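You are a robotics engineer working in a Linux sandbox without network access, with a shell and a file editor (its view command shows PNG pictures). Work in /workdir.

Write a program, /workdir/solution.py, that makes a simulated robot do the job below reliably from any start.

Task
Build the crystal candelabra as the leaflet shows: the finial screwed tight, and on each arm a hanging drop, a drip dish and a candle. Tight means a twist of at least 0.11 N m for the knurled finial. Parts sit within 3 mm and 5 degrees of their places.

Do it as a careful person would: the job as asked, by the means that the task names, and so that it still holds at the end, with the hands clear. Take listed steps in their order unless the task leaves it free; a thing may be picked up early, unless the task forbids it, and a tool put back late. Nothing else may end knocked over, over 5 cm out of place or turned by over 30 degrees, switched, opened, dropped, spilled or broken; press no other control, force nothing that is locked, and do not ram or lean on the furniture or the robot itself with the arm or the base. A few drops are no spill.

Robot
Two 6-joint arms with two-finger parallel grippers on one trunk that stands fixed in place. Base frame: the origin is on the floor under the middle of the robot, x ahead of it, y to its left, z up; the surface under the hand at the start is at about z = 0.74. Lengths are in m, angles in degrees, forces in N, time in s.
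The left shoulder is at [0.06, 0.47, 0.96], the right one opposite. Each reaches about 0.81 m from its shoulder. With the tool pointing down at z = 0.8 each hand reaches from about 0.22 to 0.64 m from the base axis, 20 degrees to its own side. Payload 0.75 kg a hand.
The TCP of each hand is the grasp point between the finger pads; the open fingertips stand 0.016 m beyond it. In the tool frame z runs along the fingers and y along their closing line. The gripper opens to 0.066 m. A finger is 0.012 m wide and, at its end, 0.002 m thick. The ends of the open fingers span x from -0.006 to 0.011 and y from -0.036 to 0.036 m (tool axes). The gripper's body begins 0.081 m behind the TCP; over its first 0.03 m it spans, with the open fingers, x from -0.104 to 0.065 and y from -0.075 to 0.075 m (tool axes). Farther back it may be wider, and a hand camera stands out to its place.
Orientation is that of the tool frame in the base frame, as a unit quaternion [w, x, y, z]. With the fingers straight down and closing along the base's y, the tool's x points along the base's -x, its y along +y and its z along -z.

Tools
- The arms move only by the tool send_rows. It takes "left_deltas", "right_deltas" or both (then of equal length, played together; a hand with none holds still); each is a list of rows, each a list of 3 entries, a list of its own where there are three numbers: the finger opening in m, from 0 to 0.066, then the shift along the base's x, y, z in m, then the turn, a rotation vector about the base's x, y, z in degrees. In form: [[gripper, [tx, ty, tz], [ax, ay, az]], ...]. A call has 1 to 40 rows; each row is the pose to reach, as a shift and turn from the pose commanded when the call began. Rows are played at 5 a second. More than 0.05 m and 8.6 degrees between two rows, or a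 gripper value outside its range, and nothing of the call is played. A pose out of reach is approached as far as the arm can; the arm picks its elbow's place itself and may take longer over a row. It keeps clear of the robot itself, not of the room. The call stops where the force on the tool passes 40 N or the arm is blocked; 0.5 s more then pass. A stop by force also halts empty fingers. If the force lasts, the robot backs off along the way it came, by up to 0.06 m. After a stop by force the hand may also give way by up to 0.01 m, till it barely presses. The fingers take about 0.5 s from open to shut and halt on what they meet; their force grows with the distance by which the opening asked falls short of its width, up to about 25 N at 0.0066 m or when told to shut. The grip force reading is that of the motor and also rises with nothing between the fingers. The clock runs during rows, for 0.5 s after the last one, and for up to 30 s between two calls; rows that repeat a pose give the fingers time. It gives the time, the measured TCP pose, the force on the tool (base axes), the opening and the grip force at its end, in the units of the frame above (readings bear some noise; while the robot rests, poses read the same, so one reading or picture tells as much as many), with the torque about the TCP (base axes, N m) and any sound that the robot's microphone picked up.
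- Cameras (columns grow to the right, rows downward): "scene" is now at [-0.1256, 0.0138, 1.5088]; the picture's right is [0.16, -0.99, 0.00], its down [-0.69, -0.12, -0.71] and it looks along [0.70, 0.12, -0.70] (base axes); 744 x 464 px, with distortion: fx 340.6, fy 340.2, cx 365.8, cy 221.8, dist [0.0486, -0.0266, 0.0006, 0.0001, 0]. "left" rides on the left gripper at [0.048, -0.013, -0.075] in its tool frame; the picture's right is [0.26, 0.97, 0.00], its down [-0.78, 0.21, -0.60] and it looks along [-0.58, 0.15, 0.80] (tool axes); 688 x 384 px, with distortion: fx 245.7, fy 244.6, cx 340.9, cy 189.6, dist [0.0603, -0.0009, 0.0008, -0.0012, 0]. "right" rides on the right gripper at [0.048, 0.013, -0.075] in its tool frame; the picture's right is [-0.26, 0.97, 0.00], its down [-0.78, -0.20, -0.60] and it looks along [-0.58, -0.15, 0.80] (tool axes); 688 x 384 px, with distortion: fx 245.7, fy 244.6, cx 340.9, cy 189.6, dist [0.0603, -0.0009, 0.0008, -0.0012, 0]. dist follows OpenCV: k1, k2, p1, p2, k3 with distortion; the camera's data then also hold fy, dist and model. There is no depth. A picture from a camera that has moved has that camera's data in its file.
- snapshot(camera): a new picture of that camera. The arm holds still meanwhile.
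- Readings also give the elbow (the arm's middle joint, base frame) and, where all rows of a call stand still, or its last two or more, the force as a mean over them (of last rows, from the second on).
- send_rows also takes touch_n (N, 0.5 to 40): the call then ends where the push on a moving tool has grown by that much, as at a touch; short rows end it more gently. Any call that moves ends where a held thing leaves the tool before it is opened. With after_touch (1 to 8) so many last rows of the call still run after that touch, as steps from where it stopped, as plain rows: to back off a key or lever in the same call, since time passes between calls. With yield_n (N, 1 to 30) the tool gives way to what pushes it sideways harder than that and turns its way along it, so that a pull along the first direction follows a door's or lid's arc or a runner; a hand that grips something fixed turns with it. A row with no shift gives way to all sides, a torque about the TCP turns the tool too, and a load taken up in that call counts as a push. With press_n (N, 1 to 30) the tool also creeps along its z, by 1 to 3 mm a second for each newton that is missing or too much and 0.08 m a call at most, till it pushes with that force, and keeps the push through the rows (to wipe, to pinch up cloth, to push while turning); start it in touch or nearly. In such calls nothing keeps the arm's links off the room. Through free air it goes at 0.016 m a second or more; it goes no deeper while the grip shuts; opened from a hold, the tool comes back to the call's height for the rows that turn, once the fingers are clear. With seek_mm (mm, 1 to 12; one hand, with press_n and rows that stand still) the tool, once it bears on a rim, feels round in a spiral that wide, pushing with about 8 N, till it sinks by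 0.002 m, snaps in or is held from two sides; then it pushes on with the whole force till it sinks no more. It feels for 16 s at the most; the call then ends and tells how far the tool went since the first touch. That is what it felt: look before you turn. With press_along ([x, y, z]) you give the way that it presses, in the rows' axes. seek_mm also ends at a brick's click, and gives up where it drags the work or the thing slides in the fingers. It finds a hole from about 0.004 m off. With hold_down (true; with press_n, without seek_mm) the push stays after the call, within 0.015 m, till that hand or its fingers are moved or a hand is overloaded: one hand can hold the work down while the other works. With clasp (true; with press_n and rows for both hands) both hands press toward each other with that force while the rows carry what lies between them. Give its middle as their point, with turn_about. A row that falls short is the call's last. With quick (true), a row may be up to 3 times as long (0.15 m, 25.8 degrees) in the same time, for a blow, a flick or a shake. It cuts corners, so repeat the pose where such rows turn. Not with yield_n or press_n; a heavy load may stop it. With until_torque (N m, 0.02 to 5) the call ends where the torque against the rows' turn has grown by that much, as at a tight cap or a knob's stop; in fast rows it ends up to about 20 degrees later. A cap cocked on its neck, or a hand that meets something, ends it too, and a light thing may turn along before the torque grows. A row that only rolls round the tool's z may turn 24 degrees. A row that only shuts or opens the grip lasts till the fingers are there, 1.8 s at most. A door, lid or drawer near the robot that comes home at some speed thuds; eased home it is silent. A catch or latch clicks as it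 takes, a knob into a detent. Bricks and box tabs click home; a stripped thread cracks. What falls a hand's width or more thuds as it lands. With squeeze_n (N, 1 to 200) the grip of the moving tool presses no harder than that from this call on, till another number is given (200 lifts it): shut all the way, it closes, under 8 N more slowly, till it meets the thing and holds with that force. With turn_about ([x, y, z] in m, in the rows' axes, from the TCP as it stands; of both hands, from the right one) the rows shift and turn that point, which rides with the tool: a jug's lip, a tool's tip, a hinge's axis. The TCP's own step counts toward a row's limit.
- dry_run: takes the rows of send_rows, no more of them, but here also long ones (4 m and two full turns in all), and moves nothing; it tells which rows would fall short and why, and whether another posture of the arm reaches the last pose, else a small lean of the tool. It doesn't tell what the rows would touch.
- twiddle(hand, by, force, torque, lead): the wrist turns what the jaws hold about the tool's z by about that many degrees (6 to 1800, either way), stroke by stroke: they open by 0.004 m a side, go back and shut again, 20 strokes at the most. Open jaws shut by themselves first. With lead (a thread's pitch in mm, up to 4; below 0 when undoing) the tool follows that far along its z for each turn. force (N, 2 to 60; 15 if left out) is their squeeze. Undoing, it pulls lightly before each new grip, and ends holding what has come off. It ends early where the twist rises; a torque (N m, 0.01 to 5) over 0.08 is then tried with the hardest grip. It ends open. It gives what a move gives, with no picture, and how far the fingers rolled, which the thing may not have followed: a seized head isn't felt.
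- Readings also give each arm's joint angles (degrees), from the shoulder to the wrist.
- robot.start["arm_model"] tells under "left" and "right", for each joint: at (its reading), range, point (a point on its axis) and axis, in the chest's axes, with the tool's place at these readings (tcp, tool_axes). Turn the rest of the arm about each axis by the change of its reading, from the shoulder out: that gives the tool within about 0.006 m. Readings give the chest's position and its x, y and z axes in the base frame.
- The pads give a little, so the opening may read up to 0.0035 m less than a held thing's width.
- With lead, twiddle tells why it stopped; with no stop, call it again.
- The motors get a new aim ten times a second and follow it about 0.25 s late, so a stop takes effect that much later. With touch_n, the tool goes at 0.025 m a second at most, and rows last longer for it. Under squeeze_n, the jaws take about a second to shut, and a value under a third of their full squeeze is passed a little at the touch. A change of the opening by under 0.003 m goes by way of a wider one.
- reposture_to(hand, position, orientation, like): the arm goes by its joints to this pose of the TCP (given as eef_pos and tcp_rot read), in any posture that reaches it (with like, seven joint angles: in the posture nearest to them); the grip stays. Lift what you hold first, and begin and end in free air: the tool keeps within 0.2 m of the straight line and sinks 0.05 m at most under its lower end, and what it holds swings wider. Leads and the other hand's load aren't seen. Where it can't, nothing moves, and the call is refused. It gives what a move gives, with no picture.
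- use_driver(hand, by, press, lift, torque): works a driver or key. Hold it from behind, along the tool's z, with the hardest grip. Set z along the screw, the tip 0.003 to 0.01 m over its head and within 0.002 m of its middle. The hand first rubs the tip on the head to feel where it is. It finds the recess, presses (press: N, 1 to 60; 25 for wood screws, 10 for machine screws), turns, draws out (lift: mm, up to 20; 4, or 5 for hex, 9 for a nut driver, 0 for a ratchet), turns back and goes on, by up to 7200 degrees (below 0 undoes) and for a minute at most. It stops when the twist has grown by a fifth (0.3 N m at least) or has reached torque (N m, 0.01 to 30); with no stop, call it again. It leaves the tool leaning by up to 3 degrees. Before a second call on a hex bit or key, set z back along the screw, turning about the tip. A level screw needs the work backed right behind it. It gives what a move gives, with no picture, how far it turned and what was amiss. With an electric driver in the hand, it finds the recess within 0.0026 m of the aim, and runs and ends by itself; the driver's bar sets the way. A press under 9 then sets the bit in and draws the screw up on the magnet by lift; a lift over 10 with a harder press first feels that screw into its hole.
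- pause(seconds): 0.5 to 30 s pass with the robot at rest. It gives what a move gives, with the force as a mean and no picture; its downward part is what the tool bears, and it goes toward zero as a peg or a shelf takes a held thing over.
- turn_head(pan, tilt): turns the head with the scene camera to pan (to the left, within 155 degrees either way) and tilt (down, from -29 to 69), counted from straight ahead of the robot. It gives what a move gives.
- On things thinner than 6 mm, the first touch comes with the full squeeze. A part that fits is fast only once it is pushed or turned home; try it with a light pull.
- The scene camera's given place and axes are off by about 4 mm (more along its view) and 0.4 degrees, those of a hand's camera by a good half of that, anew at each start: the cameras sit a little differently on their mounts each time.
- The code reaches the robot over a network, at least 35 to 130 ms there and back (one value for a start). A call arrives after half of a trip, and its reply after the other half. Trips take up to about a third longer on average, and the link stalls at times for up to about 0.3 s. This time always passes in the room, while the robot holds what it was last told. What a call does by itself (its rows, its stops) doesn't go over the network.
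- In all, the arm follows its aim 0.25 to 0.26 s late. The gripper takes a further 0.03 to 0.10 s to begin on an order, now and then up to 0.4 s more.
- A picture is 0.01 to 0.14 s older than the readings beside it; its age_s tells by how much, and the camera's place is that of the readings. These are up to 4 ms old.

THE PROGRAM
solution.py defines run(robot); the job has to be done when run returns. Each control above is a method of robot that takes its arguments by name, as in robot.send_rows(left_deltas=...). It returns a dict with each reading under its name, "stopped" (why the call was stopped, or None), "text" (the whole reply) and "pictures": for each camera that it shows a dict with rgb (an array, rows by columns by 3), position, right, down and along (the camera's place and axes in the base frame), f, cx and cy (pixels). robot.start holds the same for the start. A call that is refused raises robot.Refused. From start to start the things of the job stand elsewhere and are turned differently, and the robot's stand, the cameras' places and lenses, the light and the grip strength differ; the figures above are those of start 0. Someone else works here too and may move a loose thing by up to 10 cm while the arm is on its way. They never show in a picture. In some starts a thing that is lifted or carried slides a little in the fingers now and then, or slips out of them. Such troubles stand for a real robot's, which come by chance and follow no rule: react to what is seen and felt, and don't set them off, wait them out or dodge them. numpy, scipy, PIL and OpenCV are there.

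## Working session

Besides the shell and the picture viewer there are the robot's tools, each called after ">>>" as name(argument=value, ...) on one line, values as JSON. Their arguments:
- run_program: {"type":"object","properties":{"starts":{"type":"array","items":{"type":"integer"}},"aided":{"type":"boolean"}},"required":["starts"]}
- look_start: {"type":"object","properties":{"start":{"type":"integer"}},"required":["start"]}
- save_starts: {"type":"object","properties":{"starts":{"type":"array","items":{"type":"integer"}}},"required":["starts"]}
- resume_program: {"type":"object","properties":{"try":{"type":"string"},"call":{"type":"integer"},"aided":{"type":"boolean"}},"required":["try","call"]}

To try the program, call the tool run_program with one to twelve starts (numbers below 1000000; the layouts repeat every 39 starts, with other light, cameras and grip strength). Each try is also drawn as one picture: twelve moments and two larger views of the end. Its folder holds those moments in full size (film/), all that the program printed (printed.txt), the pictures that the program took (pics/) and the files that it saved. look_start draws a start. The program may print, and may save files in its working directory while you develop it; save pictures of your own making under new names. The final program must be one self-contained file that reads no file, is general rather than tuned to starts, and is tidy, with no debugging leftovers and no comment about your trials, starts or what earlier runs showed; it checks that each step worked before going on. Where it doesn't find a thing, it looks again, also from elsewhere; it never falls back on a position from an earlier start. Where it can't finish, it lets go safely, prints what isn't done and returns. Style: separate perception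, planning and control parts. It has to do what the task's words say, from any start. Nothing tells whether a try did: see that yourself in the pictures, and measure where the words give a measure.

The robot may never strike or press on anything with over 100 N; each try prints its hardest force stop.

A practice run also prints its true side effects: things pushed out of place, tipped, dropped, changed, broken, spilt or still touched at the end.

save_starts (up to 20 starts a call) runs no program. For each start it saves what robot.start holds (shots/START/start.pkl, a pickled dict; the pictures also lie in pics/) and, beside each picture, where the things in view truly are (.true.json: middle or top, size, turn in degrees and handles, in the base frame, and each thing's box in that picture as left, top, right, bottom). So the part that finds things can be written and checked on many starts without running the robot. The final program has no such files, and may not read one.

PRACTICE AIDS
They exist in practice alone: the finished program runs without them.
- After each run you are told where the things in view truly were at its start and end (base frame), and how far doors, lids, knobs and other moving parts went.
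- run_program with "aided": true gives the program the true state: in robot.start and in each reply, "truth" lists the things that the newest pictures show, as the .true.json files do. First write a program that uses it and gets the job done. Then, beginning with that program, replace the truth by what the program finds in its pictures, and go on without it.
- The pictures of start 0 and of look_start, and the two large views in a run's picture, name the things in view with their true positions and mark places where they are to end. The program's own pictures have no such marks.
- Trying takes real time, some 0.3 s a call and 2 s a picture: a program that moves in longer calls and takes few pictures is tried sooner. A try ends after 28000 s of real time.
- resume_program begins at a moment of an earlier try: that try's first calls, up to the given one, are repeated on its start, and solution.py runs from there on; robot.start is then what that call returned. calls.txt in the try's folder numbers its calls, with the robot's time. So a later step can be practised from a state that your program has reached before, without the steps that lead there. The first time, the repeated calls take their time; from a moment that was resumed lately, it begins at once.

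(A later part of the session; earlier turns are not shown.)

```bash
cd /workdir; sed -n 1,258p src/20_models.py; sed -n 108,333p src/32_world.py
```

```text
# ======================================================================================================================
# Models of the parts
# ======================================================================================================================

TABLE = 0.74
BOARD_TOP, BOARD_HALF = TABLE + 0.014, np.array([0.12, 0.16])
FOOT = 0.08  # the radius of the stand's marble foot
LEAFLET_HALF, LEAFLET_HEIGHT, LEAFLET_LEAN = 0.212, 0.303, 30
BRASS, PINK, BLUE, OAK, CREAM, MARBLE, GLASS, SHADE = range(8)
PAD = np.array([0.0035, 0, 0.008])  # where a gripped spot lies in the tool frame
WIDE_OPEN = 0.066
SPARE = 0.018  # by how much the fingers open beyond the width of a part


@dataclass
class Grasp:
    frame: np.ndarray  # the tool in the part's frame
    width: float
    cost: float = 0.0
    axis: np.ndarray = None  # the way in which the gripped stretch runs, in the part's frame
    handicap: float = 0.0  # a further cost for putting the part in, where it may twist in the fingers
    spare: float = SPARE

    @property
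    def opening(self):
        return min(self.width + self.spare, WIDE_OPEN)


def grasps_at(spot, width, leans, cost=0.0, axis=Z, turns=(0,), pad=PAD, handicap=0.0):
    """Grasps across a stretch of a part; a lean of 0 comes down its axis and a turn of 0 closes along y."""
    found = []
    for lean, turn, roll in itertools.product(leans, turns, (0, 180)):
        tool = aligning(Z, axis) @ about(Z, turn) @ about(Y, 180 - lean) @ about(Z, roll)
        found.append(Grasp(pose(np.array(spot) * MM - tool @ pad, tool), width * MM, cost, unit(axis), handicap))
    return found


@dataclass(eq=False)
class Kind:
    name: str
    mesh: Mesh
    round: bool = True
    count: int = 1
    lying: float = 90  # the tilt of a round part that has fallen over
    weight: float = 0.4  # in N
    leeway: float = 0.003  # by how much the gripped width may differ from the grasp's
    holds: list = field(default_factory=list)

    @property
    def material(self):
        return self.mesh.material[0]

    @cached_property
    def grasps(self):
        """The holds in which only the pads touch the part."""
        def gap(grasp, opening, back):
            spheres = hand_spheres(opening)
            return (self.distance(apply(grasp.frame, spheres[:, :3] - back * Z)) - spheres[:, 3]).min()
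        return [grasp for grasp in self.holds if gap(grasp, grasp.width, 0) > -0.0025
                and min(gap(grasp, grasp.opening, back) for back in (0, 0.012, 0.025, 0.04)) > 0.002]

    @cached_property
    def costs(self):
        return np.array([grasp.cost for grasp in self.grasps])

    @property
    def spins(self):
        """The turns that leave the part looking the same."""
        return pose(turn=turns_about(2, np.arange(0, 360 if self.round else 1, 15)))

    @cached_property
    def holding_hands(self):
        """The middles of the gripper's spheres in each grasp."""
        return np.array([apply(grasp.frame, working_hand(grasp.width)[:, :3]) for grasp in self.grasps])

    @cache
    def partners(self, index):
        """Which grasps leave room for the other hand to take the part over with this one."""
        grasp = self.grasps[index]
        spheres = working_hand(grasp.width)
        return np.any([sphere_gaps(self.holding_hands, spheres[:, 3], centres, spheres[:, 3]) > HAND_GAP + 0.001
                       for centres in apply(self.spins[::2] @ grasp.frame, spheres[:, :3])], axis=0)

    @cached_property
    def core(self):
        """Points just inside the part, where it has its main colour."""
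        points, materials, normals = self.surface
        points = (points - 0.0015 * normals)[materials == self.material]
        points = points[np.unique(np.floor(points / 0.008), axis=0, return_index=True)[1]]
        return points[::1 + len(points) // 90]

    @cached_property
    def attitudes(self):
        """Ways in which the part may lie about, first flat and then leaning: some turns, and by how much they may vary."""
        if not self.round:
            return [(Rotation.random(2500, random_state=0).as_matrix(), [0.15] * 3)]
        headings = turns_about(2, np.arange(0, 360, 20))
        tilted = lambda tilts: (headings[:, None, None] @ turns_about(0, np.array(tilts))[:, None] @ headings[::3]).reshape(-1, 3, 3)
        flat = (tilted([0, 15, 30, 180]), [0.15] * 3) if self.lying == 180 else (tilted([0, self.lying, 180]), [0, 0, 0.25])
        return [flat, (tilted([30, 50, 70, 110, 130, 150]), [0.15] * 3)]

    @cached_property
    def steady_turns(self):
        """Ways to set the part down, and what speaks against each."""
        headings = turns_about(2, np.arange(0, 360, 20))
        if not self.round:
            sides = (headings[:, None] @ turns_about(0, np.array([-90, 90]))).reshape(-1, 3, 3)
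            return sides, np.zeros(len(sides))
        upright = headings if self.mesh.vertices[self.mesh.vertices[:, 2] < MM, 0].max() > 0.01 else headings[:0]
        fallen = (headings[:, None] @ about(X, self.lying) @ headings[::2]).reshape(-1, 3, 3)
        return np.r_[upright, fallen], np.r_[np.zeros(len(upright)), np.full(len(fallen), 4)]

    @cached_property
    def surface(self):
        """Points strewn densely over the surface, with the material and the normal at each."""
        corners = self.mesh.vertices[self.mesh.faces]
        area = np.linalg.norm(np.cross(corners[:, 1] - corners[:, 0], corners[:, 2] - corners[:, 0]), axis=1) / 2
        random = np.random.default_rng(0)
        faces = random.choice(len(area), int(2.5 * area.sum() / self.cell ** 2), p=area / area.sum())
        points = np.einsum("nk,nki->ni", random.dirichlet(np.ones(3), len(faces)), corners[faces])
        return points, self.mesh.material[faces], self.mesh.normals[faces]

    @property
    def cell(self):
        return 0.0015 if self.mesh.radius < 0.1 else 0.003

    @cached_property
    def shell(self):
        """A few surface points that stand for the part where it moves."""
        points = self.surface[0]
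        return points[np.unique(np.floor(points / 0.011), axis=0, return_index=True)[1]]

    @cached_property
    def distances(self):
        points = self.surface[0]
        corner = points.min(0) - 0.012
        cells = tuple(np.rint((points - corner) / self.cell).astype(int).T)
        nearest = np.full(np.rint((points.max(0) + 0.012 - corner) / self.cell).astype(int) + 1, -1, np.int32)
        nearest[cells] = np.arange(len(points))
        hits = nearest[tuple(ndimage.distance_transform_edt(nearest < 0, return_distances=False, return_indices=True))]
        centres = np.moveaxis(np.indices(nearest.shape, np.float32), 0, -1) * self.cell + corner.astype(np.float32)
        gap = np.linalg.norm(centres - points.astype(np.float32)[hits], axis=-1)
        return corner, np.where(ndimage.binary_fill_holes(nearest >= 0) & (nearest < 0), -gap, gap)

    def distance(self, points):
        """The distance from the part to points in its frame; an underestimate far away."""
        corner, grid = self.distances
        place = (points - corner) / self.cell
        inside = np.clip(place, 0, np.array(grid.shape) - 1)
        near = grid[tuple(np.moveaxis(np.rint(inside).astype(int), -1, 0))]
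        beyond = np.linalg.norm(place - inside, axis=-1) * self.cell
        return np.where(beyond > 0, np.hypot(near, beyond), near)


def fork():
    outline = [(81, -10), (138.2, -10), (138.2, -2.7), (121.7, -2.7), (121.7, 2.7), (138.2, 2.7), (138.2, 10), (81, 10)]
    vertices, faces, _ = skin([[(x, y, z) for x, y in outline] for z in (17.4, 20.3)], BRASS)
    lid = np.array([(0, 1, 2), (0, 2, 3), (0, 3, 4), (0, 4, 7), (4, 5, 6), (4, 6, 7)])
    return vertices, np.r_[faces, lid[:, ::-1], lid + 8], BRASS


def board(*blocks):
    return Mesh(box((-120, 120), (-160, 160), (0, 14), BLUE),
                *[box((x - half, x + half), (y - half, y + half), (13, top), OAK) for x, y, half, top in blocks])


LEANS = range(0, 181, 15)
SIDEWAYS = range(30, 151, 15)
ALL_ROUND = range(0, 360, 30)

STAND = Kind("stand", Mesh(
    lathe([(0, 0), (80, 0), (80, 22.7), (74.9, 26.2), (0, 26.2)], MARBLE, sides=48),
    lathe([(33.4, 25), (33.4, 29.9), (10.9, 47.3), (8.9, 54.9), (15.6, 67), (9, 79.8), (12.2, 85.7), (33.7, 90.8),
           (39.8, 97.1), (39.8, 119), (0, 119)], BRASS, sides=36),
    lathe([(3.7, 118), (3.7, 235), (0, 235)], BRASS, sides=12),
    *[slab([(7.1, 4, 118.5), (7.1, 4, 119.05), (0, 0, 119.05)], SHADE, (26, 0, 0), turn) for turn in (0, 120, 240)]),
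    round=False, leeway=0.0055,
    holds=grasps_at((0, 0, 55), 27, range(60, 81, 5), turns=range(0, 360, 15), pad=PAD - 0.004 * Z)
    + grasps_at((0, 0, 67), 31, range(55, 81, 5), turns=range(0, 360, 15), pad=PAD - 0.004 * Z))
COLUMN = Kind("column", Mesh(
    lathe([(4.6, 0), (12.8, 0), (13.8, 5.1), (9, 14.8), (9.2, 31.5), (16.5, 57.6), (16.5, 71.1), (9.4, 92), (11.9, 105),
           (4.6, 105), (4.6, 0)], PINK)), weight=1.4,
    holds=grasps_at((0, 0, 64), 33, LEANS) + grasps_at((0, 0, 23), 18, range(60, 121, 15), 1.0))
SCREWING = grasps_at((0, 0, 9.5), 27.5, [0], pad=0.007 * Z)[0]  # along the axis, so that the wrist's roll turns the finial
FINIAL = Kind("finial", Mesh(
    lathe([(0, 0), (12, 0), (14, 2.2), (14, 15.8), (7.8, 19.7), (0, 19.7)], BRASS),
    lathe([(7.8, 19.7), (11.5, 25.5), (14, 32.2), (10.5, 39.5), (0, 50)], GLASS, sides=12)), weight=1.4,
    holds=[replace(SCREWING, handicap=1)] + grasps_at((0, 0, 9.5), 27.5, LEANS[1:], 0.4)
    + grasps_at((0, 0, 32), 27, SIDEWAYS, 3.0))
ARM = Kind("arm", Mesh(
    box((-7.1, 7.1), (-3.3, 3.3), (-19, 0), BRASS),
    box((-6.7, 6.7), (-5.8, 5.8), (0, 19), BRASS),
    tube([(0, 18), (0.3, 34.2), (5.5, 42.1), (18.6, 44.1), (29.7, 41), (35.5, 33.2), (40.7, -1.9), (45.5, -8.8),
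          (53.3, -12.5), (68, -12.4), (76.1, -7.5), (80, 0.1), (80.2, 24.6)], 4.8, BRASS),
    lathe([(0, 23.6), (6, 23.6), (19, 32.8), (19, 35.5), (14.5, 35.5), (13.5, 61.4), (11.2, 61.4), (11.2, 39.3),
           (0, 39.3)], BRASS, (80.2, 0, 0)),
    fork()), round=False, count=3, weight=1.6,
    holds=grasps_at((80.2, 0, 48), 28, range(0, 106, 15), 0.3, turns=(90, 270))
    + grasps_at((80.2, 0, 48), 28, range(0, 106, 15), 0.3, turns=(60, 120, 240, 300), handicap=1.6)
    + grasps_at((80.2, 0, 48), 28, range(0, 106, 15), 0.5, turns=(0, 30, 150, 180, 210, 330), handicap=5)
    + grasps_at((37, 0, 24), 9.6, range(0, 136, 15), 1.0, axis=(-0.15, 0, 1), turns=ALL_ROUND, handicap=5)
    + grasps_at((14, 0, 44), 9.6, range(0, 91, 15), 1.0, turns=(0, 180), handicap=6)
    + grasps_at((0, 0, 12), 11.6, range(0, 136, 15), 0.6, turns=(0, 90, 180, 270), handicap=1))
DROP = Kind("drop", Mesh(
    lathe([(0, 65.1), (2.1, 65.1), (7.4, 66.9), (7.4, 78), (5.6, 80), (0, 80)], BRASS, sides=16),
    lathe([(1.4, 51), (1.4, 66)], BRASS, sides=10),
    lathe([(0, 0), (9, 14), (8, 42.5), (1.5, 51.5), (0, 51.5)], GLASS, sides=12)), count=3,
    holds=grasps_at((0, 0, 73), 14.8, range(0, 136, 15), pad=PAD + 0.002 * Z)
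    + grasps_at((0, 0, 24), 17.5, range(60, 181, 15), 1.0))
DISH = Kind("dish", Mesh(
    lathe([(14.8, 0), (19, 0), (26.8, 5.1), (27.5, 14), (25.5, 14), (24.4, 7.8), (14.8, 2.8), (14.8, 0)], PINK, sides=32)),
    count=3, lying=180, holds=grasps_at((0, 0, 10), 54.5, LEANS))
CANDLE = Kind("candle", Mesh(lathe([(0, 0), (10.8, 0), (9.2, 112.9), (3, 121.9), (0, 121.9)], CREAM)), count=3,
              holds=grasps_at((0, 0, 95), 19, range(0, 121, 15), 0.3) + grasps_at((0, 0, 60), 20, SIDEWAYS)
              + grasps_at((0, 0, 25), 21, range(60, 181, 15), 0.5))
ARM_BOARD = Kind("arm board", board(*[(-30, y, 13.9, 48.7) for y in (-100, 0, 100)], (-90, 60, 3.3, 38)), round=False)
CANDLE_BOARD = Kind("candle board", board(*[(x, -110, 15.9, 48.7) for x in (-80, 0, 80)],
                                          *[(x, 100, 17.2, 34.7) for x in (-80, 0, 80)]), round=False)

PARTS = (COLUMN, FINIAL, ARM, DROP, DISH, CANDLE)
HOLDERS = {ARM: [pose((-0.03, y, 0.0487), about(Y, 3)) for y in (-0.1, 0, 0.1)],
           DROP: [pose((x, -0.11, 0.014)) for x in (-0.08, 0, 0.08)],
           CANDLE: [pose((x, 0.1, 0.014)) for x in (-0.08, 0, 0.08)]}

# Where the parts belong: column, finial and arms in the stand's frame, the others in their arm's.
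SOCKETS = [pose(turn=about(Z, turn)) @ pose((0.026, 0, 0.1174)) for turn in (0, 120, 240)]
SEATS = {COLUMN: pose((0, 0, 0.119)), FINIAL: pose((0, 0, 0.2316)), DROP: pose((0.1242, 0, -0.045)),
         DISH: pose((0.0802, 0, 0.0355)), CANDLE: pose((0.0802, 0, 0.0388))}
DROOP = pose(turn=about(Y, 2.2))  # how an arm comes to rest in its socket
# Offsets from the seat: where the part first meets its counterpart, and where its straight way in ends.
WAYS_IN = {kind: np.array(way) * MM for kind, way in {
    COLUMN: [(0, 0, 116), (0, 0, 0)], FINIAL: [(0, 0, 3.4), (0, 0, 0)], ARM: [(0, 0, 19.8), (0, 0, 0)],
    DROP: [(15.4, 0, 6.3), (0, 0, 6.3)], DISH: [(0, 0, 25.9), (0, 0, 0)], CANDLE: [(0, 0, 22.6), (0, 0, 0)]}.items()}
WAITING = 0.012  # how far before its counterpart a part is held for a last look
THREAD, PITCH = 0.0076, 0.00125  # how far the finial goes down its thread from there, in all and per turn
TIPS = {kind: np.zeros(3) for kind in PARTS} | {ARM: -0.019 * Z, DROP: 0.058 * Z}  # what meets the counterpart first


def finished(stand):
    """The kinds and frames of all parts of the finished candelabra, with its stand at this frame."""
    arms = stand @ np.array(SOCKETS)
    return ([(STAND, stand), (COLUMN, stand @ SEATS[COLUMN]), (FINIAL, stand @ SEATS[FINIAL])] + [(ARM, arm) for arm in arms]
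            + [(kind, arm @ SEATS[kind]) for kind in (DROP, DISH, CANDLE) for arm in arms])


def way_in(kind):
    first, last = WAYS_IN[kind]
    return unit(last - first)


def short_of(kind, distance):
    """The offset from the seat at which a part is that far from meeting its counterpart."""
    return WAYS_IN[kind][0] - distance * way_in(kind)


# ======================================================================================================================
    return Mesh(*pieces, *[(vertices * [1, -1, 1], faces[:, ::-1], material) for vertices, faces, material in pieces])


@dataclass
class Sighting:
    view: View
    fit: Fit
    rows: np.ndarray  # how the estimate's errors move the body before the camera
    floor: np.ndarray  # the spread that even a perfect fit leaves


def evident(body, pictures, least):
    """Whether at least so many pictures show the body where it is believed to be, and few speak against it."""
    told = Counter(picture.testimony.get(body) for picture in pictures)
    return told[1] >= least and told[1] > 2 * told[-1]


def disputed(body, pictures):
    return any(picture.testimony.get(body) == -1 for picture in pictures)


class World:
    """A Kalman filter over limbs, cameras and things, fed with model fits in pictures."""

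    def __init__(self, postures):
        self.covariance = np.zeros((0, 0))
        self.nodes, self.bodies, self.cameras = [], [], {}
        self.limbs = {side: self.enrol(Limb(side, *postures[side]), Limb.SPREAD) for side in SIDES}

    def enrol(self, node, spread):
        node.slots = slice(len(self.covariance), len(self.covariance) + len(spread))
        self.covariance = block_diag(self.covariance, spread)
        self.nodes.append(node)
        return node

    def mount_camera(self, name, local):
        spread = spread_of(4.5, 0.45) if name == "scene" else spread_of(2.0, 0.25)
        self.cameras[name] = self.enrol(Body(None, local, self.limbs.get(name)), spread)

    def add(self, kind, frame, spread):
        self.bodies.append(self.enrol(Body(kind, frame), spread))
        return self.bodies[-1]

    def remove(self, body):
        for child in [other for other in self.bodies if other.parent is body]:
            self.attach(child, None)
        self.bodies.remove(body)

    def held_by(self, limb):
        return next((body for body in self.bodies if body.parent is limb), None)

    def all(self, *kinds):
        return [body for body in self.bodies if body.kind in kinds]

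    def missing(self, kind):
        return kind.count - len(self.all(kind))

    def crowded(self, kind, frame):
        """Whether a part at this frame would be inside another part or the table."""
        points = apply(frame, kind.core)
        return points[:, 2].min() < TABLE - 0.005 or any(
            (body.kind.distance(apply(inverse(body.frame), points)) < 0.002).mean() > 0.15 for body in self.all(STAND, *PARTS))

    def floor(self, points):
        """The height of table or board under each point."""
        on_board = [(np.abs(apply(inverse(board.frame), points)[..., :2]) < BOARD_HALF).all(-1)
                    for board in self.all(ARM_BOARD, CANDLE_BOARD)]
        return np.where(np.any(on_board, axis=0), BOARD_TOP, TABLE)

    def on_the_table(self, points):
        """Whether points are surely over the table: within the reach of both boards, front to back and side to side."""
        corners = [apply(board.frame, board.kind.mesh.vertices)[:, :2] for board in self.all(ARM_BOARD, CANDLE_BOARD)]
        low, high = np.array([each.min(0) for each in corners]), np.array([each.max(0) for each in corners])
        return ((points[..., :2] > (low[:, 0].max(), low[:, 1].min())) & (points[..., :2] < (high[:, 0].min(), high[:, 1].max()))).all(-1)

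    def near_the_work(self, points):
        corners = np.concatenate([apply(body.frame, body.kind.mesh.vertices) for body in self.all(STAND, ARM_BOARD, CANDLE_BOARD)])
        return ((points > corners.min(0) - 0.24) & (points < corners.max(0) + 0.24)).all(-1)

    def relative_motion(self, node, reference, point):
        size = len(self.covariance)
        return node.motion(point, size) - (0 if reference is None else reference.motion(point, size))

    def fuse(self, rows, information, pull, floor):
        shared = self.covariance @ rows.T
        gain = shared @ np.linalg.inv(np.eye(len(rows)) + information @ (rows @ shared + floor))
        error = gain @ pull
        self.covariance -= gain @ information @ shared.T
        self.covariance = (self.covariance + self.covariance.T) / 2
        for node in self.nodes:
            node.correct(error[node.slots])

    def loosen(self, body, spread):
        """The body may have moved on its parent by that much, in the room's axes and about its middle."""
        axes = np.eye(3) if body.parent is None else body.parent.frame[:3, :3]
        carry = lever(body.frame[:3, 3] - body.middle)
        self.covariance[body.slots, body.slots] += turned_spread(carry @ spread @ carry.T, axes.T)

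    @staticmethod
    def play(body, pivot, spread):
        """The spread of a movement of the body, given at a pivot frame and in its axes, as loosen takes it."""
        carry = lever(body.middle - pivot[:3, 3])
        return carry @ turned_spread(spread, pivot[:3, :3]) @ carry.T

    def grip(self, limb, body, grasp):
        """The shutting fingers have drawn the gripped stretch into their middle plane, and now carry the body."""
        self.attach(body, limb)
        self.loosen(body, self.play(body, limb.frame @ pose(PAD), spread_of([0.6, 2.5, 0.6], [3, 1.5, 2.5])))
        spot, closing = apply(body.frame @ grasp.frame, PAD), limb.frame[:3, 1]
        axis = body.frame[:3, :3] @ grasp.axis
        rows = block_diag(closing, np.cross(axis, closing)) @ self.relative_motion(body, limb, spot)
        information = np.diag([0.0004 ** -2, 0.02 ** -2])
        self.fuse(rows, information, information @ [closing @ (limb.frame[:3, 3] - spot), -closing @ axis], 0)

    def place(self, body, local, spread, pivot=np.zeros(3)):
        """Forgets what was known of the body's place on its parent: it is now here, within a spread about a point of it."""
        body.local, carry = local, lever(-pivot)
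        self.covariance[body.slots] = self.covariance[:, body.slots] = 0
        self.covariance[body.slots, body.slots] = turned_spread(carry @ spread @ carry.T, local[:3, :3])

    def attach(self, body, parent):
        """From now on the body moves with this parent."""
        frame, base = body.frame, np.eye(4) if parent is None else parent.frame
        change = np.eye(len(self.covariance))
        change[body.slots] = np.kron(np.eye(2), base[:3, :3].T) @ self.relative_motion(body, parent, frame[:3, 3])
        self.covariance = change @ self.covariance @ change.T
        body.parent, body.local = parent, inverse(base) @ frame

    def set_postures(self, postures):
        """New readings; what was known of an arm's play fades with the way that it has gone."""
        for side, (joints, opening) in postures.items():
            limb = self.limbs[side]
            kept = np.exp(-np.abs(joints - limb.joints).max() / 30)
            play = slice(limb.slots.stop - 6, limb.slots.stop)
            self.covariance[play] *= kept
            self.covariance[:, play] *= kept
            self.covariance[play, play] += (1 - kept ** 2) * Limb.PLAY
            limb.joints, limb.opening, limb.play = joints, opening, kept * limb.play

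    def postures(self):
        return {side: (limb.joints, limb.opening) for side, limb in self.limbs.items()}

    def view(self, picture, without=()):
        """The picture with the camera and the things where they are now believed to have been."""
        camera = self.cameras[picture.camera]
        solids = [(body, body.kind.mesh, body.frame) for body in self.bodies if body not in without]
        balls, frame = [], camera.local
        for side, (joints, opening) in picture.postures.items():
            limb = self.limbs[side]
            tool = limb.frame if np.array_equal(joints, limb.joints) else limb.linkage(joints)[0]
            if camera.parent is limb:
                frame = tool @ camera.local
                solids.append((limb, finger_mesh(opening, 1.2), tool))
            else:
                balls.append(np.c_[limb.spheres(joints, opening)])
        return View(picture, frame, solids, np.concatenate(balls))

    def sighting(self, view, body, slack):
        """Fits a body that may have moved by the slack."""
        camera, radius = self.cameras[view.picture.camera], body.kind.mesh.radius
        view.frame, view.to_camera = camera.frame, inverse(camera.frame)
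        sight = body.middle - view.frame[:3, 3]
        floor = turned_spread(spread_of(length(sight) * np.array([0.8, 0.8, 1.5 + 0.25 / radius]), 0.012 / radius),
                              aligning(Z, sight))
        rows = self.relative_motion(body, camera, body.middle)
        fit = fit_model(body.kind, body.frame, rows @ self.covariance @ rows.T + 4 * floor + slack, [view], body)
        return fit and Sighting(view, fit, rows, floor)

    def surprise(self, sightings):
        """The squared size of the fits' steps, taken together, in units of what was to be expected."""
        rows, step = np.concatenate([each.rows for each in sightings]), np.concatenate([each.fit.step for each in sightings])
        information = block_diag(*[each.fit.information for each in sightings])
        spread = rows @ self.covariance @ rows.T + 4 * block_diag(*[each.floor for each in sightings])
        return step @ information @ np.linalg.solve(np.eye(len(step)) + spread @ information, step)

    def measure(self, views, body, slack):
        """Fits a body in views of one moment, and learns from the sound fits; of two that disagree, from the richer one."""
        sightings = [each for each in (self.sighting(view, body, slack) for view in views) if each]
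        sound = [each for each in sightings if each.fit.sound]
        if any(self.surprise([each]) > 12 for each in sound):
            self.loosen(body, slack)
        if len(sound) > 1 and self.surprise(sound) > 20 + max(self.surprise([each]) for each in sound):
            sound = [max(sound, key=lambda each: each.fit.support * each.fit.points)]
        if sound:
            self.fuse(np.concatenate([each.rows for each in sound]), block_diag(*[each.fit.information for each in sound]),
                      np.concatenate([each.fit.pull for each in sound]),
                      block_diag(*[each.floor + np.diag((0.1 * each.fit.step) ** 2) for each in sound]))
            for view in views:
                view.screens[body] = view.facets(body.kind.mesh, body.frame)
        return sightings

    def observe(self, pictures, slacks={}):
        """Learns from fresh pictures of one moment: from the things that show most first, and from those with a slack last."""
        views, shown = {}, Counter()
        for view in map(self.view, pictures):
            for body in self.bodies:
                near = view.picture.camera == "scene" or length(body.middle - view.frame[:3, 3]) - body.kind.mesh.radius < 0.36
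                if near and body in view.screens:
                    views.setdefault(body, []).append(view)
                    shown[body] += len(view.outline(body.kind.mesh, body.frame, body, 1))
        steady = []
        for body in sorted(views, key=lambda body: (body in slacks, -shown[body])):
            sightings = self.measure(views[body], body, slacks.get(body, np.zeros((6, 6))))
            if body in slacks and not any(each.fit.sound for each in sightings):
                sightings = self.measure(views[body], body, 12 * slacks[body])
            for each in sightings:
                each.view.picture.testimony[body] = each.fit.testimony
            body.misses += sum(each.fit.amiss for each in sightings)
            if any(each.fit.sound for each in sightings):
                steady += [body] if body in slacks or isinstance(body.root, Limb) else [body, body.root]
        for body in steady:
            body.misses = 0
        return pictures

    def observe_fingers(self, picture):
        """The fingers' outline tells where the camera sits on its hand."""
        camera = self.cameras[picture.camera]
        fingers = Kind("fingers", finger_mesh(camera.parent.opening), round=False)
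        knuckles = [(None, Mesh(box((-20, 26), (-80, 80), (-70, -33), SHADE)), camera.parent.frame)]
        rows = self.relative_motion(camera.parent, camera, apply(camera.parent.frame, fingers.mesh.middle))
        floor = spread_of(0.4, 0.2)
        fit = fit_model(fingers, camera.parent.frame, rows @ self.covariance @ rows.T + floor,
                        [View(picture, camera.frame, knuckles)], fingers)
        if fit is not None and fit.support > 0.35:
            self.fuse(rows, fit.information, fit.pull, floor)
        return fit
```

```bash
cd /workdir; cat dev/bd.py; cat dev/build.py; ls dev; cat runs/028_start1072/printed.txt; sed -n 1,12p src/50_planning.py; sed -n 300,422p src/50_planning.py
```

```text
"""board/stand/leaflet detection on all first scene pictures of runs"""
import sys,glob,json,os; sys.path.insert(0,'/workdir/dev')
for _f in sorted(glob.glob('/workdir/src/[0-9]*.py')): exec(compile(open(_f).read(),_f,'exec'))
from PIL import Image
def load(png):
    d=json.load(open(png[:-4]+'.json')); d['rgb']=np.array(Image.open(png).convert('RGB'))
    return View(Picture('scene',d,{}),given_frame(d))
import sys,glob
src="".join(open(f).read() for f in sorted(glob.glob('/workdir/src/[0-9]*.py')))
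for f in sys.argv[1:]: src+=open('/workdir/dev/'+f+'.py').read()
compile(src,'solution.py','exec'); open('/workdir/solution.py','w').write(src); print(len(src.splitlines()),'lines')
ba.pkl
ba.py
base0.py
bd.py
build.py
cal.py
cam0.py
colplot.py
colstat.pkl
colstat.py
creep.py
dead.py
dry.py
e1.py
e2.py
e3.py
e4.py
e5.py
e6.py
e7.py
e8.py
ed.py
endchk.py
ent.py
ev.py
feas.py
feas2.py
fin.py
fing.py
fr.py
gapinfo.py
grab.py
gs.py
hull.py
hull2.py
jarm.py
jd.py
kerr.pkl
kin0.py
lay.py
leaflets.pkl
lg.py
lib.py
mont.py
moves.py
pm.py
rec.py
replay.py
rf.py
sfm.py
t1.py
t2.py
t3.py
t4.py
t5.py
tail.py
tidy.py
top.py
tr.py
truecams.pkl
why.py
wt.py
x1.py
x2.py
x3.py
x4.py
x5.py
Trying again, as the right arm stopped: stopped in row 12 (right hand): the held thing left the tool; the commanded pose is now the measured one.
Trying again, as the drop has left the fingers.
A dish goes in no farther; it may not sit quite right.
The candelabra is built.


# ======================================================================================================================
# Planning
# ======================================================================================================================

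STANDOFF = 0.06  # how far behind a grasp the hand waits and looks
LIFT = 0.05
HANDOVER_COST, RELAY_COST, CLEARING_COST = 2.5, 8, 5  # of changing grasp in the air or by way of the table; of moving a part aside
DRAG = 25  # N, about what it takes to slide the stand


    def cheapest(limb, grasps, costs, tools, seat=None):
        """For each grasp, the best of its tool frames."""
        return [Choice(row.min(), limb, grasp, frames[row.argmin()], seat) for grasp, row, frames in zip(grasps, costs, tools)]

    def pickings(self, limb, body, solids):
        """For each grasp of the body's kind, the best way to take the body up with it."""
        grasps = body.kind.grasps
        tools = gripping(body.kind, body.frame, grasps)
        stages = [tools, backed(tools, 0.025), backed(tools, STANDOFF), shifted(tools, LIFT * Z)]
        return self.cheapest(limb, grasps, self.rate(limb, grasps, stages, solids), tools)

    def tight_pickings(self, limb, body, solids):
        """The same for a narrow place: less wide open, a little askew, and coming in from behind or from above."""
        grasps = [replace(grasp, spare=0.011) for grasp in body.kind.grasps]
        tools = (gripping(body.kind, body.frame, grasps)[:, :, None] @ slants(20)).reshape(len(grasps), -1, 4, 4)
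        axes = np.array([grasp.axis for grasp in grasps]) @ body.frame[:3, :3].T
        askew = 1 + 8 * np.abs(tools[..., :3, 1] @ axes[..., None])[..., 0]
        solids = solids + [(body.kind, body.frame)]
        behind, above = (self.cheapest(limb, grasps, askew + self.rate(limb, grasps, stages, solids), tools) for stages in (
            [backed(tools, far) for far in (0, 0.012, 0.03, STANDOFF)] + [shifted(tools, LIFT * Z)],
            [shifted(tools, far * Z) for far in (0, 0.012, 0.03, STANDOFF)]))
        return [a if a.cost <= b.cost else replace(b, way=-b.tool[2, :3]) for a, b in zip(behind, above)]

    def placings(self, limb, kind, grasps, seats, solids):
        """For each grasp, the best way to put a part held so onto one of the seats."""
        options, camera = [], inverse(self.world.cameras[limb.side].local)
        tips = apply(camera @ inverse(np.array([grasp.frame for grasp in grasps])), TIPS[kind][None])[:, 0]
        unseen = ramp((np.abs(tips[:, :2]) / np.maximum(tips[:, 2:], MM) / [1.4, 0.78]).max(1), 0.6, 1)
        extra = (np.array([grasp.handicap for grasp in grasps]) + 1.2 * unseen)[:, None]
        for seat in seats:
            tools = gripping(kind, seat.frame, grasps)
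            stages = [backed(tools, far) for far in (0, 0.02, 0.05)] + [
                shifted(tools, seat.frame[:3, :3] @ offset) for offset in (short_of(kind, WAITING), WAYS_IN[kind].mean(0))]
            cramped = self.room.distance(apply(seat.frame @ pose(short_of(kind, WAITING)), kind.shell)).min() < 0.002
            costs = self.rate(limb, grasps, stages, solids) + extra + (np.inf if cramped else seat.penalty)
            options.append(self.cheapest(limb, grasps, costs, tools, seat))
        return [min(row, key=lambda choice: choice.cost) for row in zip(*options)]

    def deliveries(self, limb, body, grasp, seats):
        """The ways to put the held part onto each of the seats, the cheapest first."""
        held, solids = replace(grasp, frame=inverse(body.local), cost=0, spare=SPARE), self.solids(limb)
        choices = [self.placings(limb, body.kind, [held], [seat], solids)[0] for seat in seats]
        return sorted([choice for choice in choices if np.isfinite(choice.cost)], key=lambda choice: choice.cost)

    def worth(self, kind, seats, solids, passes=2):
        """For each limb and grasp, the cost still to come once the part is held so, with up to so many hand-overs."""
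        direct = {limb: np.array([choice.cost for choice in self.placings(limb, kind, kind.grasps, seats, solids)])
                  for limb in self.world.limbs.values()}

        def by_handover(later):
            chosen = np.r_[np.argsort(later)[:20], np.argsort(later)[20:120:4]]
            return HANDOVER_COST + kind.costs + np.min([np.where(kind.partners(k), later[k], np.inf) for k in chosen], axis=0)
        worth = direct
        for _ in range(passes):
            worth = {limb: np.minimum(direct[limb], by_handover(worth[self.other(limb)])) for limb in direct}
        return worth

    def picks(self, bodies, solids, worth=None):
        """Ways to take up one of these loose parts, as (choice, body), the cheapest first; worth tells what each leads to."""
        options = []
        for method in (self.pickings, self.tight_pickings):
            for body, limb in itertools.product(bodies, self.world.limbs.values()):
                others = [solid for solid in solids if solid[1] is not body.local]
                for choice, later in zip(method(limb, body, others), worth[limb] if worth else body.kind.costs):
                    if np.isfinite(choice.cost):
                        choice.cost += min(later, RELAY_COST) + self.grudge(choice, body)
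                        options.append((choice, body))
            if min_cost(options) < RELAY_COST + 2 * bool(worth) - 2:
                break
        return sorted(options, key=lambda option: option[0].cost)

    def best_picks(self, bodies, seats):
        """Ways to take up one of these loose parts for one of the seats, if any."""
        solids = self.solids(skip=bodies if len(bodies) == 1 else ())
        return self.picks(bodies, self.solids(), seats and self.worth(bodies[0].kind, seats, solids))

    def hindrances(self, cost, targets):
        """The loose parts near the targets that are better moved aside; cost(skip) rates the move without some of them."""
        apart = lambda body: min(length(body.middle - target.middle) for target in targets)
        skip = sorted([body for body in self.loose(*PARTS) if body not in targets and apart(body) < 0.23 + targets[0].kind.mesh.radius],
                      key=apart, reverse=True)
        now = cost([])
        best = cost(skip) if now > CLEARING_COST + 3 else now
        if not best + CLEARING_COST < now:
            return []
        for body in list(skip):
            without = cost([other for other in skip if other is not body])
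            if without < best + CLEARING_COST:
                skip.remove(body)
                best = without
        return skip

    def hindering(self, bodies):
        """The loose parts to be moved aside before one of these can be taken up."""
        return self.hindrances(lambda skip: min_cost(self.picks(bodies, self.solids(skip=skip))), bodies)

    def later_solids(self, kind):
        """The boards, and as much of the candelabra as will be there when this kind of part has its turn."""
        return ([(body.kind, body.frame) for body in self.world.all(ARM_BOARD, CANDLE_BOARD)]
                + [solid for solid in finished(self.site) if solid[0] not in PARTS[PARTS.index(kind) + (kind.count > 1):]])

    def overshadowed(self):
        """The loose parts that can be taken up now, and will be much harder to get at beside the candelabra."""
        def worsens(body):
            later = min_cost(self.picks([body], self.later_solids(body.kind)))
            return later > RELAY_COST and min_cost(self.picks([body], self.solids())) < min(later - 3, 1.5 * RELAY_COST)
        return [body for body in self.loose(*PARTS) if length((body.middle - self.site[:3, 3])[:2]) < 0.32 and worsens(body)]

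    def grudge(self, choice, body):
        """A cost for each earlier failure with much the same tool frame on this kind of part."""
        return sum(1.5 for kind, tool in self.failures if kind is body.kind and length(tool[:3, 3] - choice.tool[:3, 3]) < 0.02
                   and tool[:3, 2] @ choice.tool[:3, 2] > 0.95 and abs(tool[:3, 1] @ choice.tool[:3, 1]) > 0.9)

    def mendings(self, seat):
        """Ways to grip the part on a seat so as to work it in again, as (choice, part), the cheapest first."""
        kind, solids = seat.kind, [(body.kind, body.frame) for body in self.world.bodies if body is not seat.part]
        place = replace(seat, local=shifted(seat.part.local, 0.003 * Z * (kind is DROP)))  # the fingertips must clear the fork
        choices = [choice for limb in self.world.limbs.values() for choice in self.placings(limb, kind, kind.grasps, [place], solids)]
        for choice in choices:
            choice.cost += self.grudge(choice, seat.part)
        return [(choice, seat.part) for choice in sorted(choices, key=lambda choice: choice.cost) if np.isfinite(choice.cost)]

    def outlook(self, frame, kinds):
```

```bash
cd /workdir; cat dev/mont.py; ls runs/028_start1072/pics | sed -n '1170,1215p' | grep png | tr '\n' ' '; wc -l runs/028_start1072/calls.txt; head -20 runs/028_start1072/calls.txt; cat runs/028_start1072/pics/592*.json
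```

```text
import sys,cv2,numpy as np
def mont(ims,cols,out='/tmp/a.png',scale=1.0):
    ims=[cv2.resize(i,None,fx=scale,fy=scale,interpolation=cv2.INTER_AREA if scale<1 else cv2.INTER_CUBIC) for i in ims]
    h=max(i.shape[0] for i in ims); w=max(i.shape[1] for i in ims)
    rows=(len(ims)+cols-1)//cols
    M=np.zeros((rows*h,cols*w,3),np.uint8)
    for k,i in enumerate(ims): M[k//cols*h:k//cols*h+i.shape[0],k%cols*w:k%cols*w+i.shape[1]]=i
    cv2.imwrite(out,M)
if __name__=='__main__':
    cols=int(sys.argv[1]); sc=float(sys.argv[2]); rot=sys.argv[3]=='r'
    ims=[]
    for f in sys.argv[4:]:
        i=cv2.imread(f)
        if rot and 'scene' not in f: i=i[::-1,::-1].copy()
        cv2.putText(i,f.split('/')[-1][:-4],(3,14),0,0.5,(0,255,0),1); ims.append(i)
    mont(ims,cols,scale=sc)
786 runs/028_start1072/calls.txt
1 3.2 s send_rows
2 5.0 s reposture_to
3 7.5 s send_rows
4 9.0 s reposture_to
5 10.1 s turn_head
6 10.2 s snapshot
7 15.6 s send_rows
8 15.6 s snapshot
9 21.1 s send_rows
10 21.2 s snapshot
11 25.4 s send_rows
12 25.5 s snapshot
13 31.9 s send_rows
14 36.9 s send_rows
15 36.9 s snapshot
16 42.0 s send_rows
17 44.5 s send_rows
18 44.5 s snapshot
19 49.9 s send_rows
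20 49.9 s snapshot
{"position": [0.4172, -0.0662, 1.0771], "right": [0.2383, 0.5908, 0.7709], "down": [0.8808, -0.4657, 0.0846], "along": [0.409, 0.6589, -0.6313], "f": 245.7, "cx": 340.9, "cy": 189.6, "fy": 244.6, "dist": [0.0603, -0.0009, 0.0008, -0.0012, 0], "model": "radial", "age_s": 0.091}
```

```bash
cd /workdir; ls runs/028_start1072/pics | grep png | awk -F_ '$1>=585' | tr '\n' ' '; echo; sed -n '580,730p' runs/028_start1072/calls.txt | awk '{printf "%s:%s:%s ", $1,$2,substr($4,1,4)}'; P=runs/028_start1072/pics; python dev/mont.py 3 0.9 n $(ls $P/*.png | awk -F/ '{split($NF,a,"_"); if (a[1]>=587 && a[1]<=610) print}')
```

```text
585_right.png 587_right.png 589_left.png 591_left.png 592_right.png 593_left.png 601_left.png 602_right.png 608_left.png 609_right.png 611_left.png 612_right.png 615_left.png 616_right.png 618_left.png 619_right.png 623_left.png 624_right.png 627_left.png 629_left.png 631_left.png 634_left.png 636_left.png 638_left.png 643_left.png 644_right.png 646_left.png 647_right.png 651_left.png 652_right.png 655_left.png 657_left.png 659_left.png 661_left.png 665_left.png 667_left.png 672_left.png 673_right.png 675_left.png 676_right.png 680_left.png 681_right.png 684_left.png 686_left.png 688_left.png 690_left.png 693_left.png 695_left.png 702_left.png 703_right.png 705_left.png 706_right.png 710_left.png 711_right.png 714_left.png 716_left.png 718_left.png 720_left.png 723_right.png 725_right.png 730_right.png 733_right.png 734_left.png 736_right.png 737_left.png 741_right.png 742_left.png 744_right.png 745_left.png 747_right.png 748_left.png 752_right.png 753_left.png 756_right.png 758_right.png 763_right.png 766_right.png 767_left.png 769_right.png 770_left.png 773_right.png 774_left.png 776_right.png 777_left.png 779_right.png 780_left.png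 784_right.png 785_left.png 789_right.png 791_right.png 795_right.png 799_right.png 800_left.png 802_right.png 803_left.png 805_right.png 806_left.png 809_right.png 810_left.png 813_right.png 814_left.png 816_right.png 817_left.png 819_right.png 820_left.png 824_right.png 825_left.png 828_right.png 831_right.png 836_left.png 839_left.png 842_right.png 845_right.png 
580:1396.7:send 581:1396.7:snap 582:1399.9:send 583:1399.9:snap 584:1402.2:send 585:1403.8:send 586:1405.3:send 587:1413.3:send 588:1413.3:snap 589:1413.5:snap 590:1417.0:send 591:1417.0:snap 592:1417.1:snap 593:1420.2:send 594:1421.4:send 595:1423.5:send 596:1423.6:snap 597:1423.7:snap 598:1431.7:send 599:1434.4:send 600:1434.5:snap 601:1439.3:send 602:1439.4:snap 603:1444.1:send 604:1444.1:snap 605:1452.8:send 606:1452.8:snap 607:1459.3:send 608:1463.3:send 609:1463.3:snap 610:1466.4:send 611:1466.4:snap 612:1468.5:send 613:1470.3:send 614:1471.5:send 615:1479.6:send 616:1479.6:snap 617:1479.7:snap 618:1483.5:send 619:1483.5:snap 620:1483.6:snap 621:1485.0:send 622:1486.2:send 623:1488.3:send 624:1488.4:snap 625:1488.5:snap 626:1496.5:send 627:1499.6:send 628:1499.6:snap 629:1506.4:send 630:1506.4:snap 631:1511.9:send 632:1511.9:snap 633:1519.5:send 634:1519.5:snap 635:1526.1:send 636:1530.1:send 637:1530.1:snap 638:1533.3:send 639:1533.4:snap 640:1535.4:send 641:1537.0:send 642:1538.5:send 643:1540.2:send 644:1548.2:send 645:1548.3:snap 646:1548.3:snap 647:1553.5:send 648:1553.6:snap 649:1553.7:snap 650:1556.8:send 651:1558.0:send 652:1560.3:send 653:1560.3:snap 654:1560.4:snap 655:1568.2:send 656:1570.5:send 657:1570.5:snap 658:1575.3:send 659:1575.3:snap 660:1582.3:send 661:1582.4:snap 662:1588.6:send 663:1588.7:snap 664:1597.3:send 665:1602.3:send 666:1602.3:snap 667:1605.0:send 668:1605.1:snap 669:1607.0:send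 670:1608.6:send 671:1609.8:send 672:1612.7:send 673:1612.8:snap 674:1617.2:send 675:1625.8:send 676:1625.8:snap 677:1625.9:snap 678:1628.0:send 679:1628.0:snap 680:1628.1:snap 681:1637.0:send 682:1638.1:send 683:1638.2:snap 684:1638.3:snap 685:1642.0:send 686:1642.0:snap 687:1642.2:snap 688:1645.8:send 689:1645.9:snap 690:1646.0:snap 691:1647.1:send 692:1648.2:send 693:1650.6:send 694:1650.6:snap 695:1650.7:snap 696:1660.3:send 697:1665.2:send 698:1665.2:snap 699:1667.9:send 700:1668.0:snap 701:1669.9:send 702:1671.5:send 703:1672.7:send 704:1675.6:send 705:1675.6:snap 706:1683.7:send 707:1691.1:send 708:1691.1:snap 709:1691.2:snap 710:1693.7:send 711:1693.7:snap 712:1693.8:snap 713:1703.0:send 714:1703.9:send 715:1704.0:snap 716:1704.1:snap 717:1708.2:send 718:1708.3:snap 719:1708.4:snap 720:1713.0:send 721:1713.0:snap 722:1713.1:snap 723:1714.5:send 724:1715.7:send 725:1718.2:send 726:1718.2:snap 727:1718.3:snap 728:1726.6:send 729:1733.2:send 730:1733.3:snap 
```

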